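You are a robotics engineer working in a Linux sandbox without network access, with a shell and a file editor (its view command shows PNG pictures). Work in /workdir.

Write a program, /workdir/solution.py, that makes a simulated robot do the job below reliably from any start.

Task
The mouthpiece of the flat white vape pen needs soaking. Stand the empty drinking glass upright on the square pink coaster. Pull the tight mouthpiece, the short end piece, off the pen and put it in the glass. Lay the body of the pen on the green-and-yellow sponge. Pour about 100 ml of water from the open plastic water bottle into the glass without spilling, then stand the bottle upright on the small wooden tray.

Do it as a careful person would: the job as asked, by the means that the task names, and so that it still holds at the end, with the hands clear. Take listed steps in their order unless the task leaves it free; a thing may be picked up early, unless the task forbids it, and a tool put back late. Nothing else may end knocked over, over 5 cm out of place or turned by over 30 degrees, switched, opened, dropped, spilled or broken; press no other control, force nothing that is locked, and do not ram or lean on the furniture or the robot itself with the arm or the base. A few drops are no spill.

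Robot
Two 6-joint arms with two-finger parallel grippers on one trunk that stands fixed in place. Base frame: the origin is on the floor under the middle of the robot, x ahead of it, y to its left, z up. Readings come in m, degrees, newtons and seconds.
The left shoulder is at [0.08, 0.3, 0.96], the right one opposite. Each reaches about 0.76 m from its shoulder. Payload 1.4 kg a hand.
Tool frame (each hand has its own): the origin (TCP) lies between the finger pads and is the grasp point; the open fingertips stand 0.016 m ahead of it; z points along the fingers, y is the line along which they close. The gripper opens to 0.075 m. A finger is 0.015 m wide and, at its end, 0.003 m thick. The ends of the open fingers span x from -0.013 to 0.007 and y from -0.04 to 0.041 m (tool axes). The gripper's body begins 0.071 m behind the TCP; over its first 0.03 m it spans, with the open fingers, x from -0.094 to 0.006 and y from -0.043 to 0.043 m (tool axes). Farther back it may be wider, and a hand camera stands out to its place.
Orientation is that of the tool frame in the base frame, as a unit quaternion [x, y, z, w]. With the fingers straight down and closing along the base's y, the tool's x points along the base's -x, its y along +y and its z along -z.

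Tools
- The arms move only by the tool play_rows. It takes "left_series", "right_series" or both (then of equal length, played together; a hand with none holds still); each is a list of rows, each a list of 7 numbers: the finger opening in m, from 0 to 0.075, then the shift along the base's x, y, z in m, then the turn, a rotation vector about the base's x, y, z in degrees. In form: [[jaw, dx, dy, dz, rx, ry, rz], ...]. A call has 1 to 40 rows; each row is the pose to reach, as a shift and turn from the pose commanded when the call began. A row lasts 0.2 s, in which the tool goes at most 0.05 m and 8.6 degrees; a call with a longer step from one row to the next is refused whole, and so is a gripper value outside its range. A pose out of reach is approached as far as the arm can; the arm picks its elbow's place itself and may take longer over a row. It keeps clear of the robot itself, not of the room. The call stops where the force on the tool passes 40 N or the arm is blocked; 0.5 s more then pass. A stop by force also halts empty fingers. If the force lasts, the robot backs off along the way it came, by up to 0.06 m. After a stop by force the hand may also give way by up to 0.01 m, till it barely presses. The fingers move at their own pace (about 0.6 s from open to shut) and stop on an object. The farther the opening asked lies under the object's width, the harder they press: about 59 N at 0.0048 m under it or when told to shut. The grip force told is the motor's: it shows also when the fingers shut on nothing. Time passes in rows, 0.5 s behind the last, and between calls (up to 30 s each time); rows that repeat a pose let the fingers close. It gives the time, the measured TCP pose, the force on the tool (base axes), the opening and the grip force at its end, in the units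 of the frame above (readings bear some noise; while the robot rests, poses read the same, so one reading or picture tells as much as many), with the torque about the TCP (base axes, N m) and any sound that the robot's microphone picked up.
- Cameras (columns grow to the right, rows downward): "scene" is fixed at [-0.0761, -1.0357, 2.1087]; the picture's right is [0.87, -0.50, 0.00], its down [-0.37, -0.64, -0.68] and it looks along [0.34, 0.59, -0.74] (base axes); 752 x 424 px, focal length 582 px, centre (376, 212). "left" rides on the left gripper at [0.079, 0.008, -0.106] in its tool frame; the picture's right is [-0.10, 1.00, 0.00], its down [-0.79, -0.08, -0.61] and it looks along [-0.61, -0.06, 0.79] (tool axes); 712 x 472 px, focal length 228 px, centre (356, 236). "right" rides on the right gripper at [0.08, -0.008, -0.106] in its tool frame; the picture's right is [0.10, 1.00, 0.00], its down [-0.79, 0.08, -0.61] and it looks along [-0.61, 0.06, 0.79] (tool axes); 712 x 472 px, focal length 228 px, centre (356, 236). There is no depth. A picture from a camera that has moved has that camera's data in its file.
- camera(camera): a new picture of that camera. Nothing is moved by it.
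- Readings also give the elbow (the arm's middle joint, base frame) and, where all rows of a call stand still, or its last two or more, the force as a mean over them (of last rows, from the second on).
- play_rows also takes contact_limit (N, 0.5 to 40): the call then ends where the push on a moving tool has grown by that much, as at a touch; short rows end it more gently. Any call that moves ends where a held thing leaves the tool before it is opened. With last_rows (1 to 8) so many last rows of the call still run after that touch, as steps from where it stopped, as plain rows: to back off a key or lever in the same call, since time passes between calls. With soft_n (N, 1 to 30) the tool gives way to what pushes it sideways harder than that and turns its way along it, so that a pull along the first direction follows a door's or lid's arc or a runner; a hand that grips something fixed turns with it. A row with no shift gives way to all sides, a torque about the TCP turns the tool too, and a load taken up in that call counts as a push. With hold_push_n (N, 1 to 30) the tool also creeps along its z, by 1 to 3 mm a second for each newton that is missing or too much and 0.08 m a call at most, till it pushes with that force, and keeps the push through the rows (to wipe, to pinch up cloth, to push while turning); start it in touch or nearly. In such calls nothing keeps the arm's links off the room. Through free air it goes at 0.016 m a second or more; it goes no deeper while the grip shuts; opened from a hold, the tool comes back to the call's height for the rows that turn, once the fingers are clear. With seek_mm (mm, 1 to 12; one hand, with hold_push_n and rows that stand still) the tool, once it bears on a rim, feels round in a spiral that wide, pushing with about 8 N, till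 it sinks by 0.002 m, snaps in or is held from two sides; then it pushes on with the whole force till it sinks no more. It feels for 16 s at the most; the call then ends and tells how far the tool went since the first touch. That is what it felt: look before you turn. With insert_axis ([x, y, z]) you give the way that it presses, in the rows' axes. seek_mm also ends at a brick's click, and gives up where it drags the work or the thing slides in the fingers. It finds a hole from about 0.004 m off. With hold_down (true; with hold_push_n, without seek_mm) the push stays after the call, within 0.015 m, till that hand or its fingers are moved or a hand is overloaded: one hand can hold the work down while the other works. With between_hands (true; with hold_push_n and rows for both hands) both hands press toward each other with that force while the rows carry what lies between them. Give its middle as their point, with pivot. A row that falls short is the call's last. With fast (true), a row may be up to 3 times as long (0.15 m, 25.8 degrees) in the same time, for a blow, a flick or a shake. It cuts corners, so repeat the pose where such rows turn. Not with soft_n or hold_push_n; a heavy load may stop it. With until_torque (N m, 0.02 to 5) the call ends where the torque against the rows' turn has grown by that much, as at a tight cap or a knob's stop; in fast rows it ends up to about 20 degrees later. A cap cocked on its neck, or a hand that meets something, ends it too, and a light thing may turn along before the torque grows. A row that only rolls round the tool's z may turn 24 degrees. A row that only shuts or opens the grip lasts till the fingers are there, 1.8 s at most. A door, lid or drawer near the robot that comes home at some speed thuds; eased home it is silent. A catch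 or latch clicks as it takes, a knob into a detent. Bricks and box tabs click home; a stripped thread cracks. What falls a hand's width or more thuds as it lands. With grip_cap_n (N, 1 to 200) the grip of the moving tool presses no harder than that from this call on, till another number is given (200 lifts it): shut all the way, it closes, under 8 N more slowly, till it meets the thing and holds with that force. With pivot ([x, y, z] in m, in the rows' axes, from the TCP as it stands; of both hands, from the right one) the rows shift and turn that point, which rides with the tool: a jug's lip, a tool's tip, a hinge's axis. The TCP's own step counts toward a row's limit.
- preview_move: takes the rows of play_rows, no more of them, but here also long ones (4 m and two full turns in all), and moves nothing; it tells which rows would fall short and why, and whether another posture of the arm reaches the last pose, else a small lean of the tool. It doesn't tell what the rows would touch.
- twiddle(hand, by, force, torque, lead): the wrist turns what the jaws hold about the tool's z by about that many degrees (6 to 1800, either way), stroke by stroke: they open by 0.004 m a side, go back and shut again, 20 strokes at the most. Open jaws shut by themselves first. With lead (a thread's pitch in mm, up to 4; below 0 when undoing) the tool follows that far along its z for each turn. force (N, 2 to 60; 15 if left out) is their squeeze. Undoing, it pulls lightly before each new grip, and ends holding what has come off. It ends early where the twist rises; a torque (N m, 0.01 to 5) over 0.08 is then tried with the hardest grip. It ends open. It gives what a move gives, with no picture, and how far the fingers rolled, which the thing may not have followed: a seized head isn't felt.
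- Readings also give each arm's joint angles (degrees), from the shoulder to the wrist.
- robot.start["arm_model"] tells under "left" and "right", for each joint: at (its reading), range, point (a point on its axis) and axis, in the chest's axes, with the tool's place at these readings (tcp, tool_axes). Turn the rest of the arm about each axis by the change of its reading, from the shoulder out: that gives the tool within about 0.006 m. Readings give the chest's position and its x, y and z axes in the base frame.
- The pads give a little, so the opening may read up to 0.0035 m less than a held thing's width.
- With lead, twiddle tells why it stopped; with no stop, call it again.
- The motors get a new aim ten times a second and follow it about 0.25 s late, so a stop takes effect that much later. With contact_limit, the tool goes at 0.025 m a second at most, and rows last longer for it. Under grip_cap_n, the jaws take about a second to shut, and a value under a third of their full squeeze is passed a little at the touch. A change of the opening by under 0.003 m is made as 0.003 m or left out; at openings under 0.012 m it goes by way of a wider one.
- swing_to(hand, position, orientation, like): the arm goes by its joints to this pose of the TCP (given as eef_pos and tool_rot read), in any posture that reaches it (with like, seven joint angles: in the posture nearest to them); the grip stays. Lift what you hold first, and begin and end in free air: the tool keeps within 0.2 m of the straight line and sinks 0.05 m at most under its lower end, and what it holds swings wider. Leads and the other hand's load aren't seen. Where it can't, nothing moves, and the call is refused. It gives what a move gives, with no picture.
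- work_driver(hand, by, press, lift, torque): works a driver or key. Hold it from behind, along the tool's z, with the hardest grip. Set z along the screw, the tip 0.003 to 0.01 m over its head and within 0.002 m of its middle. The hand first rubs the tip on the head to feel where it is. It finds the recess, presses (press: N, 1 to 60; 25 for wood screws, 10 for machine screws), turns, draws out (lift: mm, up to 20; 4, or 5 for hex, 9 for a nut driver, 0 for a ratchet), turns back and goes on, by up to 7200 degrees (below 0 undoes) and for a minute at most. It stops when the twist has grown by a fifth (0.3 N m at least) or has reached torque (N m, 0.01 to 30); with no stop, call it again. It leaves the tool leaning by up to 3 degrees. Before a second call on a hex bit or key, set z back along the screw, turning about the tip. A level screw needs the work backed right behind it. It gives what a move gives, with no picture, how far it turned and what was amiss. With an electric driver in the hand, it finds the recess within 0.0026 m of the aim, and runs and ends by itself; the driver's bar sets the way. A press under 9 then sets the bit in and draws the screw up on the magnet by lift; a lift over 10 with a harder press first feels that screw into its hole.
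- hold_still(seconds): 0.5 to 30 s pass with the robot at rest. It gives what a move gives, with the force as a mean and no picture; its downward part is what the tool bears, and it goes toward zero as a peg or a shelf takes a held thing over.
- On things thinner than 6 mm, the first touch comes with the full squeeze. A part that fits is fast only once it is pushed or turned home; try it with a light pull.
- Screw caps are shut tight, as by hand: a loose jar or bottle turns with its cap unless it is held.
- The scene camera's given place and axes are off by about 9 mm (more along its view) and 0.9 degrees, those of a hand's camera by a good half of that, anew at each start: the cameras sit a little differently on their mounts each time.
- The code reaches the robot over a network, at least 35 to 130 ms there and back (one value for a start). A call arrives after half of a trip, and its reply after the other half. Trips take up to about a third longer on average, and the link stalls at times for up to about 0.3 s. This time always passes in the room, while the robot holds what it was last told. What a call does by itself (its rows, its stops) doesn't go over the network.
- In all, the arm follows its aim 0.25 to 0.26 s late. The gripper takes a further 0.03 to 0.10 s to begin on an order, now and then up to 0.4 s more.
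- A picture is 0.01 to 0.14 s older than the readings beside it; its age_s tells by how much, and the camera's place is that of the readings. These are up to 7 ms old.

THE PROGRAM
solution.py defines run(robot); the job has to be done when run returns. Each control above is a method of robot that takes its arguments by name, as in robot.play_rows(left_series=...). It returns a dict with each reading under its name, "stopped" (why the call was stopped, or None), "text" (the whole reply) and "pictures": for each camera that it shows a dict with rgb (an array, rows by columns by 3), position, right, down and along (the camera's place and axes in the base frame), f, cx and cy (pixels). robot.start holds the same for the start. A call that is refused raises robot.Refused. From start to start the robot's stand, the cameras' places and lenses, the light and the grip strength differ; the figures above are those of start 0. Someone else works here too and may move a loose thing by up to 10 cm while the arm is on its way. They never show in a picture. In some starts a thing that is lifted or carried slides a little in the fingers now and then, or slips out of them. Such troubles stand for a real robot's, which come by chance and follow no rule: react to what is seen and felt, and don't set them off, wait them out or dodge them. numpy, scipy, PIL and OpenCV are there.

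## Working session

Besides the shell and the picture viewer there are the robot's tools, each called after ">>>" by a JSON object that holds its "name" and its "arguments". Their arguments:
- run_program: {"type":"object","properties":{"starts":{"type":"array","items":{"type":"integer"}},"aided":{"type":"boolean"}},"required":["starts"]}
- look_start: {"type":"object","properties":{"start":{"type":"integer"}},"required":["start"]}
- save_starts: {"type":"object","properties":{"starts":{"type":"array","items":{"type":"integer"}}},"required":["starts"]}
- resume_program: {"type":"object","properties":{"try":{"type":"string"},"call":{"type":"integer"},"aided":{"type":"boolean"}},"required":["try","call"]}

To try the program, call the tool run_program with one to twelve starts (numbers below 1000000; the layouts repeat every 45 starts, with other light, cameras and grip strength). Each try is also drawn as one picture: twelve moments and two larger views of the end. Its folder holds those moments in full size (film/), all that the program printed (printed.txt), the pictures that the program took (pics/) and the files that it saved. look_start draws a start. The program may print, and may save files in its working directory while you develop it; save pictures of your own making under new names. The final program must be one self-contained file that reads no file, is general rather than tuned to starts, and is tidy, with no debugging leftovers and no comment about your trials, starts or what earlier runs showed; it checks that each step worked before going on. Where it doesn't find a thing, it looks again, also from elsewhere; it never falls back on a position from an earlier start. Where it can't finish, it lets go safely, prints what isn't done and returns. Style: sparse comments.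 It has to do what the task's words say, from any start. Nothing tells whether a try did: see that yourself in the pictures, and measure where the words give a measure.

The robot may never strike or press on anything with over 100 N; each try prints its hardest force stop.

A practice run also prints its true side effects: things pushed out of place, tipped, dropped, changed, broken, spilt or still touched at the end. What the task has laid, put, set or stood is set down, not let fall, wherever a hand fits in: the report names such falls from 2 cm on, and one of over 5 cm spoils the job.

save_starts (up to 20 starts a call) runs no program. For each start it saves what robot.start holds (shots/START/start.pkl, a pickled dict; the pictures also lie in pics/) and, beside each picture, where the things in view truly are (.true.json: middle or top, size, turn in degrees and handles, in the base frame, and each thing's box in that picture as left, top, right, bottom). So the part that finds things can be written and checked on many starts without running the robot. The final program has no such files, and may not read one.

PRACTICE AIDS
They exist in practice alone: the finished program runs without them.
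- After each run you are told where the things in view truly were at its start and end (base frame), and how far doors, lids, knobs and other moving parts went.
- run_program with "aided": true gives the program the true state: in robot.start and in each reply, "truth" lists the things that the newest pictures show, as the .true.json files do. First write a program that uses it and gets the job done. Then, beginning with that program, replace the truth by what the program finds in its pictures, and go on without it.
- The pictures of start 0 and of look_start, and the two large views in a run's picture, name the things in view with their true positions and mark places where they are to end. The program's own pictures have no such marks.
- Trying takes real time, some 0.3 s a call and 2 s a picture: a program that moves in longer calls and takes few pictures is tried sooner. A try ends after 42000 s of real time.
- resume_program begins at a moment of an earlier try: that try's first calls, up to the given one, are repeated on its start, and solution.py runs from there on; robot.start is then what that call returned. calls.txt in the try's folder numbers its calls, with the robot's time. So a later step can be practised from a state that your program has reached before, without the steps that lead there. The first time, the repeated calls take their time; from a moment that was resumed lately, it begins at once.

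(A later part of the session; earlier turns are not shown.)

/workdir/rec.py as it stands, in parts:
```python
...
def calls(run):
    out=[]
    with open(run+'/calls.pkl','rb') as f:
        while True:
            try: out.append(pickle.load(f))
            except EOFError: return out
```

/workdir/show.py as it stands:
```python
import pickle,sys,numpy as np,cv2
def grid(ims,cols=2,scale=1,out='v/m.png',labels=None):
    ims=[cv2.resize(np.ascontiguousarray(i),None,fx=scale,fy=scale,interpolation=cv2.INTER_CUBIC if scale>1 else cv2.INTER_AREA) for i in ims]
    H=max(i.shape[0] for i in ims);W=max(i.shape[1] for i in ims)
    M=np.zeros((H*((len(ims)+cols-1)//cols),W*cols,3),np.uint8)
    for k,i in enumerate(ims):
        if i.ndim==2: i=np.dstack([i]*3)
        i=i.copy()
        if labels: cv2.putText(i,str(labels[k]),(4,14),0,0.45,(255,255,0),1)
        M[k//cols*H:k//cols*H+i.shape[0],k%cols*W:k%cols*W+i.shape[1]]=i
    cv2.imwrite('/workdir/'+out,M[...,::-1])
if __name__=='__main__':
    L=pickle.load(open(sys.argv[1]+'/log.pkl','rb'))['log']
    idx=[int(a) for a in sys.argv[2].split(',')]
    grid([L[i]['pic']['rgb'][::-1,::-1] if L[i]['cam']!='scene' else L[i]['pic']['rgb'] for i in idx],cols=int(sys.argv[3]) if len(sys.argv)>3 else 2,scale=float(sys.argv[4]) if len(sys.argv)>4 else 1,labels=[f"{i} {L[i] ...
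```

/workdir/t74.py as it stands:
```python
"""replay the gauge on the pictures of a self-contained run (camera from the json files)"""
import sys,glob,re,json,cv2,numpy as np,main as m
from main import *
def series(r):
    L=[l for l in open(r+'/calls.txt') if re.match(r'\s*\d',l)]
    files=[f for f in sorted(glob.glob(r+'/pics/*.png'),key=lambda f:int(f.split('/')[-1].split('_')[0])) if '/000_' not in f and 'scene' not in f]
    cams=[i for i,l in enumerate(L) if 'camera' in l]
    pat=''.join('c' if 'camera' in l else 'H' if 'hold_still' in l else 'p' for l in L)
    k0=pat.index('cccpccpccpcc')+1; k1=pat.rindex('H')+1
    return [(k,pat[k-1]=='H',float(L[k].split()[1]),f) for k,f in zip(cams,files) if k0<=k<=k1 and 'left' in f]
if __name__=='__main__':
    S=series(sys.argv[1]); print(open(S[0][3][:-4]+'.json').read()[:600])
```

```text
truly, at the end (base frame, m): drinking glass middle [0.61, -0.051, 0.8], turned -79.0 degrees; coaster middle [0.61, -0.05, 0.752], turned -90.0 degrees; vape pen middle [0.443, -0.038, 0.788], turned -11.0 degrees; sponge middle [0.45, -0.04, 0.766]; water bottle middle [0.477, -0.301, 0.86], turned -101.0 degrees; wooden tray middle [0.48, -0.3, 0.756], turned 0.0 degrees; studio headphones middle [0.482, 0.145, 0.792], turned -66.0 degrees; end of the coiled cable middle [0.396, 0.418, 0.756], turned -79.0 degrees; headphone cable middle [0.393, 0.35, 0.655]; B5 piano key middle [0.655, 0.356, 0.792], turned to -0.0 degrees (shut 0.0, open 3.0); C6 piano key middle [0.664, 0.335, 0.792], turned to -0.0 degrees (shut 0.0, open 3.0); A5 piano key middle [0.656, 0.381, 0.792], turned to -0.0 degrees (shut 0.0, open 3.0); G5 piano key middle [0.657, 0.407, 0.792], turned to -0.0 degrees (shut 0.0, open 3.0); F5 piano key middle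 [0.657, 0.432, 0.792], turned to -0.0 degrees (shut 0.0, open 3.0); A sharp 5 piano key middle [0.692, 0.366, 0.798], turned to -0.0 degrees (shut 0.0, open 3.0); E5 piano key middle [0.659, 0.451, 0.792], turned to -0.0 degrees (shut 0.0, open 3.0)
truly, parts that move: B5 piano key turns from 0 (shut) to 3 (open) degrees: -0 at the start, -0 to -0 on the way, -0 at the end; C6 piano key turns from 0 (shut) to 3 (open) degrees: -0 at the start, -0 to -0 on the way, -0 at the end; A5 piano key turns from 0 (shut) to 3 (open) degrees: -0 at the start, -0 to -0 on the way, -0 at the end; G5 piano key turns from 0 (shut) to 3 (open) degrees: -0 at the start, -0 to -0 on the way, -0 at the end; F5 piano key turns from 0 (shut) to 3 (open) degrees: -0 at the start, -0 to -0 on the way, -0 at the end; E5 piano key turns from 0 (shut) to 3 (open) degrees: -0 at the start, -0 to -0 on the way, -0 at the end; D5 piano key turns from 0 (shut) to 3 (open) degrees: -0 at the start, -0 to -0 on the way, -0 at the end; C5 piano key turns from 0 (shut) to 3 (open) degrees: -0 at the start, -0 to -0 on the way, -0 at the end
Done; the water stands 41 mm over the foot of the glass

start 172: the program ran to its end; ended at 287 s after 259 calls; force stops 0; side effects: none; picture: runs/038_start172/film.png
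truly, at the start (base frame, m): drinking glass middle [0.43, -0.27, 0.796], turned -90.0 degrees; coaster middle [0.56, -0.15, 0.752], turned -90.0 degrees; vape pen middle [0.409, 0.232, 0.756], turned 68.0 degrees; vape mouthpiece middle [0.459, 0.212, 0.756], turned 68.0 degrees; sponge middle [0.4, -0.14, 0.766]; water bottle middle [0.57, -0.31, 0.856], turned -90.0 degrees; wooden tray middle [0.43, -0.4, 0.756], turned 0.0 degrees; end of the coiled cable middle [0.346, 0.318, 0.756], turned -79.0 degrees; A5 piano key middle [0.606, 0.281, 0.792], turned to -0.0 degrees (shut 0.0, open 3.0); G5 piano key middle [0.607, 0.307, 0.792], turned to -0.0 degrees (shut 0.0, open 3.0); B5 piano key middle [0.605, 0.256, 0.792], turned to -0.0 degrees (shut 0.0, open 3.0); F5 piano key middle [0.607, 0.332, 0.792], turned to -0.0 degrees (shut 0.0, open 3.0); chequered mouse pad middle [0.484, 0.472, 0.751], turned -91.0 degrees; E5 piano key middle [0.609, 0.351, 0.792], turned to -0.0 degrees (shut 0.0, open 3.0); headphone cable middle [0.343, 0.25, 0.655]; C6 piano key middle [0.614, 0.235, 0.792], turned to -0.0 degrees (shut 0.0, open 3.0)
truly, at the end (base frame, m): drinking glass middle [0.56, -0.148, 0.8], turned -83.0 degrees; coaster middle [0.56, -0.15, 0.752], turned -90.0 degrees; vape pen middle [0.396, -0.141, 0.788], turned -8.0 degrees; sponge middle [0.4, -0.141, 0.766]; water bottle middle [0.432, -0.402, 0.86], turned -100.0 degrees; wooden tray middle [0.43, -0.4, 0.756], turned 0.0 degrees; end of the coiled cable middle [0.346, 0.318, 0.756], turned -79.0 degrees; studio headphones middle [0.432, 0.045, 0.792], turned -66.0 degrees; B5 piano key middle [0.605, 0.256, 0.792], turned to -0.0 degrees (shut 0.0, open 3.0); A5 piano key middle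 [0.606, 0.281, 0.792], turned to -0.0 degrees (shut 0.0, open 3.0); G5 piano key middle [0.607, 0.307, 0.792], turned to -0.0 degrees (shut 0.0, open 3.0); C6 piano key middle [0.614, 0.235, 0.792], turned to -0.0 degrees (shut 0.0, open 3.0); F5 piano key middle [0.607, 0.332, 0.792], turned to -0.0 degrees (shut 0.0, open 3.0); headphone cable middle [0.343, 0.25, 0.655]; E5 piano key middle [0.609, 0.351, 0.792], turned to -0.0 degrees (shut 0.0, open 3.0); chequered mouse pad middle [0.484, 0.472, 0.751], turned -91.0 degrees
truly, parts that move: A5 piano key turns from 0 (shut) to 3 (open) degrees: -0 at the start, -0 to -0 on the way, -0 at the end; G5 piano key turns from 0 (shut) to 3 (open) degrees: -0 at the start, -0 to -0 on the way, -0 at the end; B5 piano key turns from 0 (shut) to 3 (open) degrees: -0 at the start, -0 to -0 on the way, -0 at the end; F5 piano key turns from 0 (shut) to 3 (open) degrees: -0 at the start, -0 to -0 on the way, -0 at the end; E5 piano key turns from 0 (shut) to 3 (open) degrees: -0 at the start, -0 to -0 on the way, -0 at the end; C6 piano key turns from 0 (shut) to 3 (open) degrees: -0 at the start, -0 to -0 on the way, -0 at the end; B4 piano key turns from 0 (shut) to 3 (open) degrees: -0 at the start, -0 to -0 on the way, -0 at the end; C5 piano key turns from 0 (shut) to 3 (open) degrees: -0 at the start, -0 to -0 on the way, -0 at the end
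Done; the water stands 41 mm over the foot of the glass
```

```bash
cd /workdir; cmp solution.py old/main_038.py && cat > t82.py <<'E'
import sys,glob,cv2,numpy as np,re
from t74 import series
from show import grid
ims=[];labs=[]
for r in sorted(glob.glob('runs/038_*')):
    L=[l for l in open(r+'/calls.txt') if re.match(r'\s*\d',l)]
    pat=''.join('c' if 'camera' in l else 'H' if 'hold_still' in l else 'p' for l in L)
    if len(pat)>250: print(r[-3:],pat[29:])
    S=series(r)
    for s,n in ((S[0],'dry'),(S[-1],'end')):
        ims.append(np.ascontiguousarray(cv2.imread(s[3])[::-1,::-1,::-1][245:405,286:426])); labs.append(r[-3:]+' '+n)
grid(ims,cols=6,scale=1.5,labels=labs)
E
python t82.py && echo ok; grep -il "thud\|fell\|fall" runs/038_*/printed.txt runs/038_*/calls.txt; cat runs/038_*/printed.txt | sort | uniq -c
```

```text
161 ppcpcpppcpppppcpcpcpppcpcpcpcpcpcpcpccpppppppppcppcpcppppppppppppppppppppppppcpcpppppppccppcpcppppcpppcpcpcpppcpccpcpcpcpcpcccpccpccpccpccpccpccpccpccpccpccpccpccpcpcpcpcpcpccpccpcpcpcpccpccpcpHcppcpcpcpcpcpcpcpcpcpccpppppppppcpp
165 ppcpcppppcpcpcpcpcpcpcpccpppppppppcppcpcppppppppppppppppppppcpcppppppppppccppcpcpppppcpppcpcpcppppcpccpcpcpcpcpcpcpcccpccpccpccpccpccpccpccpccpccpccpccpccpccpccpcpcpcpcpccpcpcpccpccpcpcpHcppcpcpcpcpcpcpcpcpcpccpppppppppcpp
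169 ppcpcpppcpcpppppppppppppcpcppcpcpcpcpcpcpcpccpppppppppcppcpcppppppppppppppppppppcpcpppppppccppcpcppppppcpppcpcpcpppcpcppppppppppcpcpcppppppcpccpcpcpcpcpcccpccpccpccpccpccpccpccpccpccpccpccpccpcpccpccpcpcpcpccpccpcpcpHcppcpcpcpcpcpcpcpcpcpccppppppcpp
172 ppcpcppppcpcpcpcpcpcpcpccppppppcppcpcppppppppppppppppppppppppppppcpcpppppppccppcpcpppppppcpppcpcpcppppcpccpcpcpcpcpcpcpcccpccpccpccpccpccpccpccpccpccpccpccpccpccpccpcpcpcpcpccpccpcpcpcpccpcpHcppcpcpcpcpcpcpcpcpcpccpppppppcpcpcpcpp
ok
      1 Done; the water stands 40 mm over the foot of the glass
      4 Done; the water stands 41 mm over the foot of the glass
      4 Done; the water stands 42 mm over the foot of the glass
      2 Done; the water stands 43 mm over the foot of the glass
      1 Done; the water stands 44 mm over the foot of the glass
```

View /workdir/v/m.png

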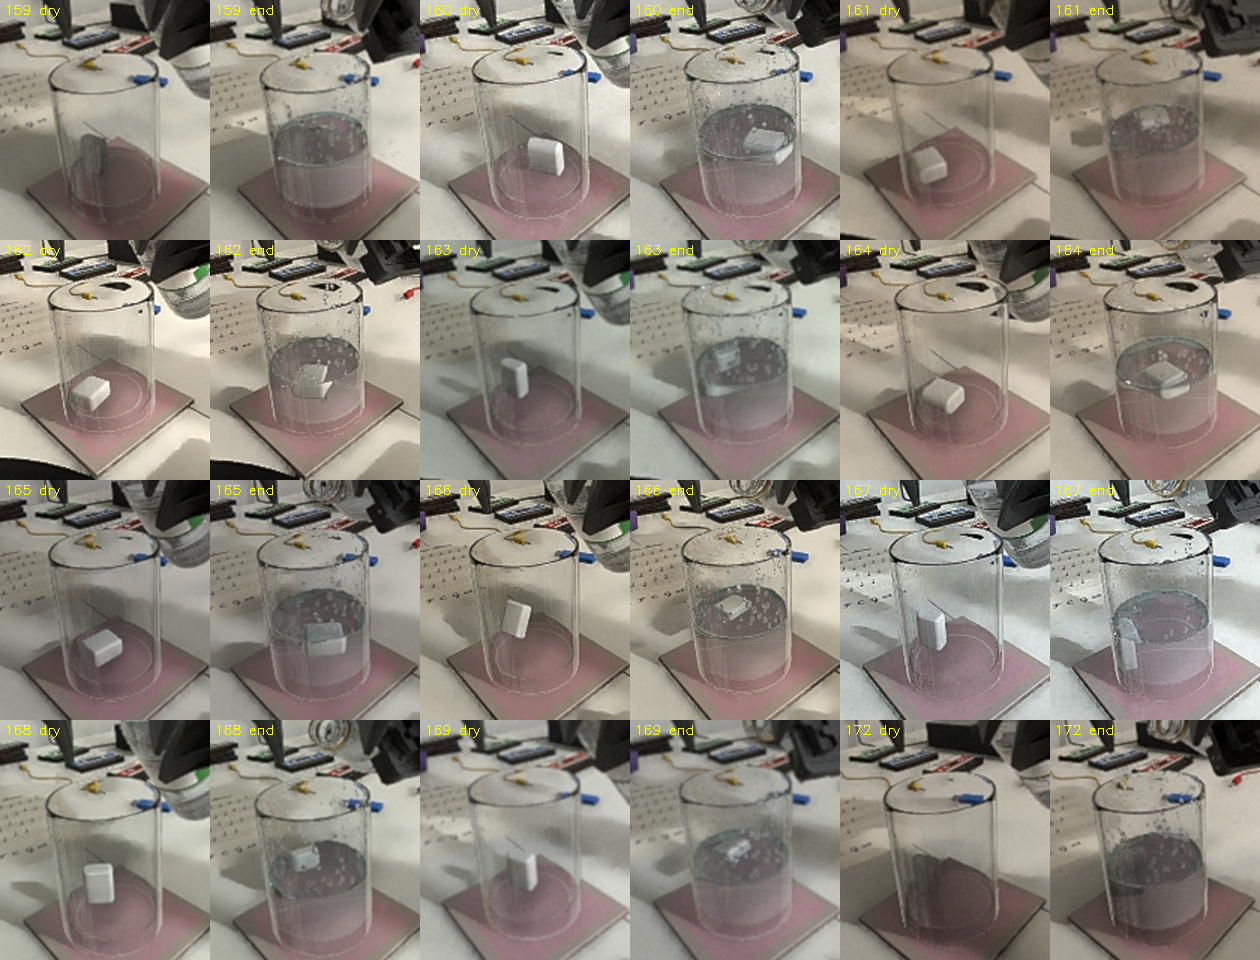

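```bash
cd /workdir && cat > t83.py <<'E'
import sys,glob,re,cv2,numpy as np
from show import grid
ims=[];labs=[]
for r,lo,hi in (('161',36,50),('169',36,56),('169',138,147),('172',250,260)):
    r='runs/038_start'+r
    L=[l for l in open(r+'/calls.txt') if re.match(r'\s*\d',l)]
    files=[f for f in sorted(glob.glob(r+'/pics/*.png'),key=lambda f:int(f.split('/')[-1].split('_')[0])) if '/000_' not in f and 'scene' not in f]
    cams=[i for i,l in enumerate(L) if 'camera' in l]
    ks=[k for k in cams if lo<=k<=hi][:4]
    for k in ks:
        f=files[cams.index(k)]; ims.append(cv2.imread(f)[::-1,::-1,::-1][130:472,176:536]); labs.append(r[-3:]+' call %d'%k)
    for _ in range(4-len(ks)): ims.append(np.zeros((342,360,3),np.uint8)); labs.append('')
grid(ims,cols=4,scale=.75,labels=labs)
E
python t83.py && echo ok; grep -nE "#|open\(|import |log\(|start [0-9]|trial|debug" solution.py | cut -c1-150; wc -l solution.py; awk 'length>132' solution.py | wc -l; python -m pyflakes solution.py 2>&1 | head -3
```

```text
ok
2:import itertools
4:import cv2
5:import numpy as np
6:from scipy import ndimage, sparse
7:from scipy.spatial import cKDTree
8:from scipy.spatial.transform import Rotation
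12:# Outline of the +y finger in tool axes, y counted from its pad: front edge, tip, back edge.
29:# ---------------------------------------------------------------- geometry
96:# ---------------------------------------------------------------- arms
264:# ---------------------------------------------------------------- pictures
279:        logs = np.log(smooth / np.median(smooth[bright >= np.percentile(bright, 70)], 0))
321:        trials = best + grid * steps
322:        scores = score(trials)
323:        best, steps = trials[scores.argmax()], steps * (0.9 if scores.argmax() else 0.5)
327:# ---------------------------------------------------------------- calibration
403:    # Unknowns of an arm: joint offsets, flex, its camera's turn and shift, its shift at home. Of a picture: the joints' play.
455:# ---------------------------------------------------------------- things
457:BODY, CAP = 0.083, 0.025  # lengths of the pen's body and of its mouthpiece
458:PAD = 0.032  # height of the sponge
459:FLOOR = 0.012  # thickness of the glass's base
566:        def measure(trials):
567:            turns, total, weight = matrix(trials[:, 3:]).transpose(0, 2, 1), 0, 0
569:                moved = apply(start, points @ turns + trials[:, None, :3])
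730:    before, after = (np.log(cv2.GaussianBlur(v.rgb.astype(np.float32), (0, 0), 0.6) + 6) for v in (dry, view))
731:    sound = (np.maximum(before, after).max(2) < np.log(245)) & (before.mean(2) > np.log(80)) & (view.free > 0)
733:    ceiling = np.log(250) + np.minimum(gain, 0)
773:# ---------------------------------------------------------------- moving among the things
775:# Poses for the survey, left hand then right: x, y, z, yaw, pitch, roll. Both hands visit the two in the middle.
1081:# ---------------------------------------------------------------- the job
1084:MAT = 0.004  # height of the coaster's top and of the tray's floor
1088:FILL = 0.0425  # 100 ml stand this high over the glass's foot
1089:# The right hand's pose on the mouthpiece, in the pen's axes: end on, closing on the flat faces.
1111:        self.dry, self.foot = {}, None  # the left camera's pictures before the water came, by tilt, and the glass's place in them
1112:        self.water, self.brink = 0, np.inf  # the level so far, and the tilt at which the flow began
1114:    # ------------------------------------------------------------ glass and bottle
1208:    # ------------------------------------------------------------ pen
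1345:    # ------------------------------------------------------------ pouring
1431:    # ------------------------------------------------------------ troubles
1479 solution.py
0
python3.13: No module named pyflakes
```

View /workdir/v/m.png

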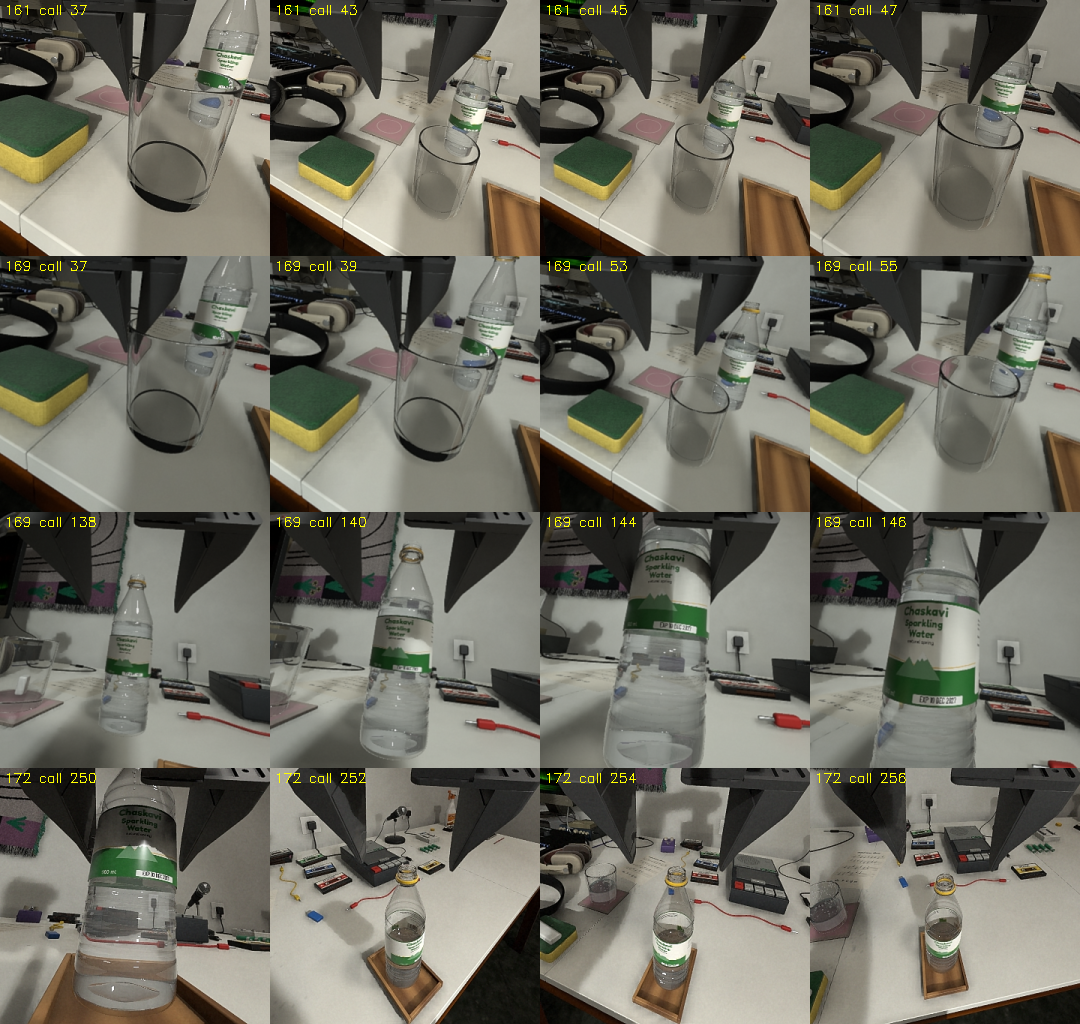

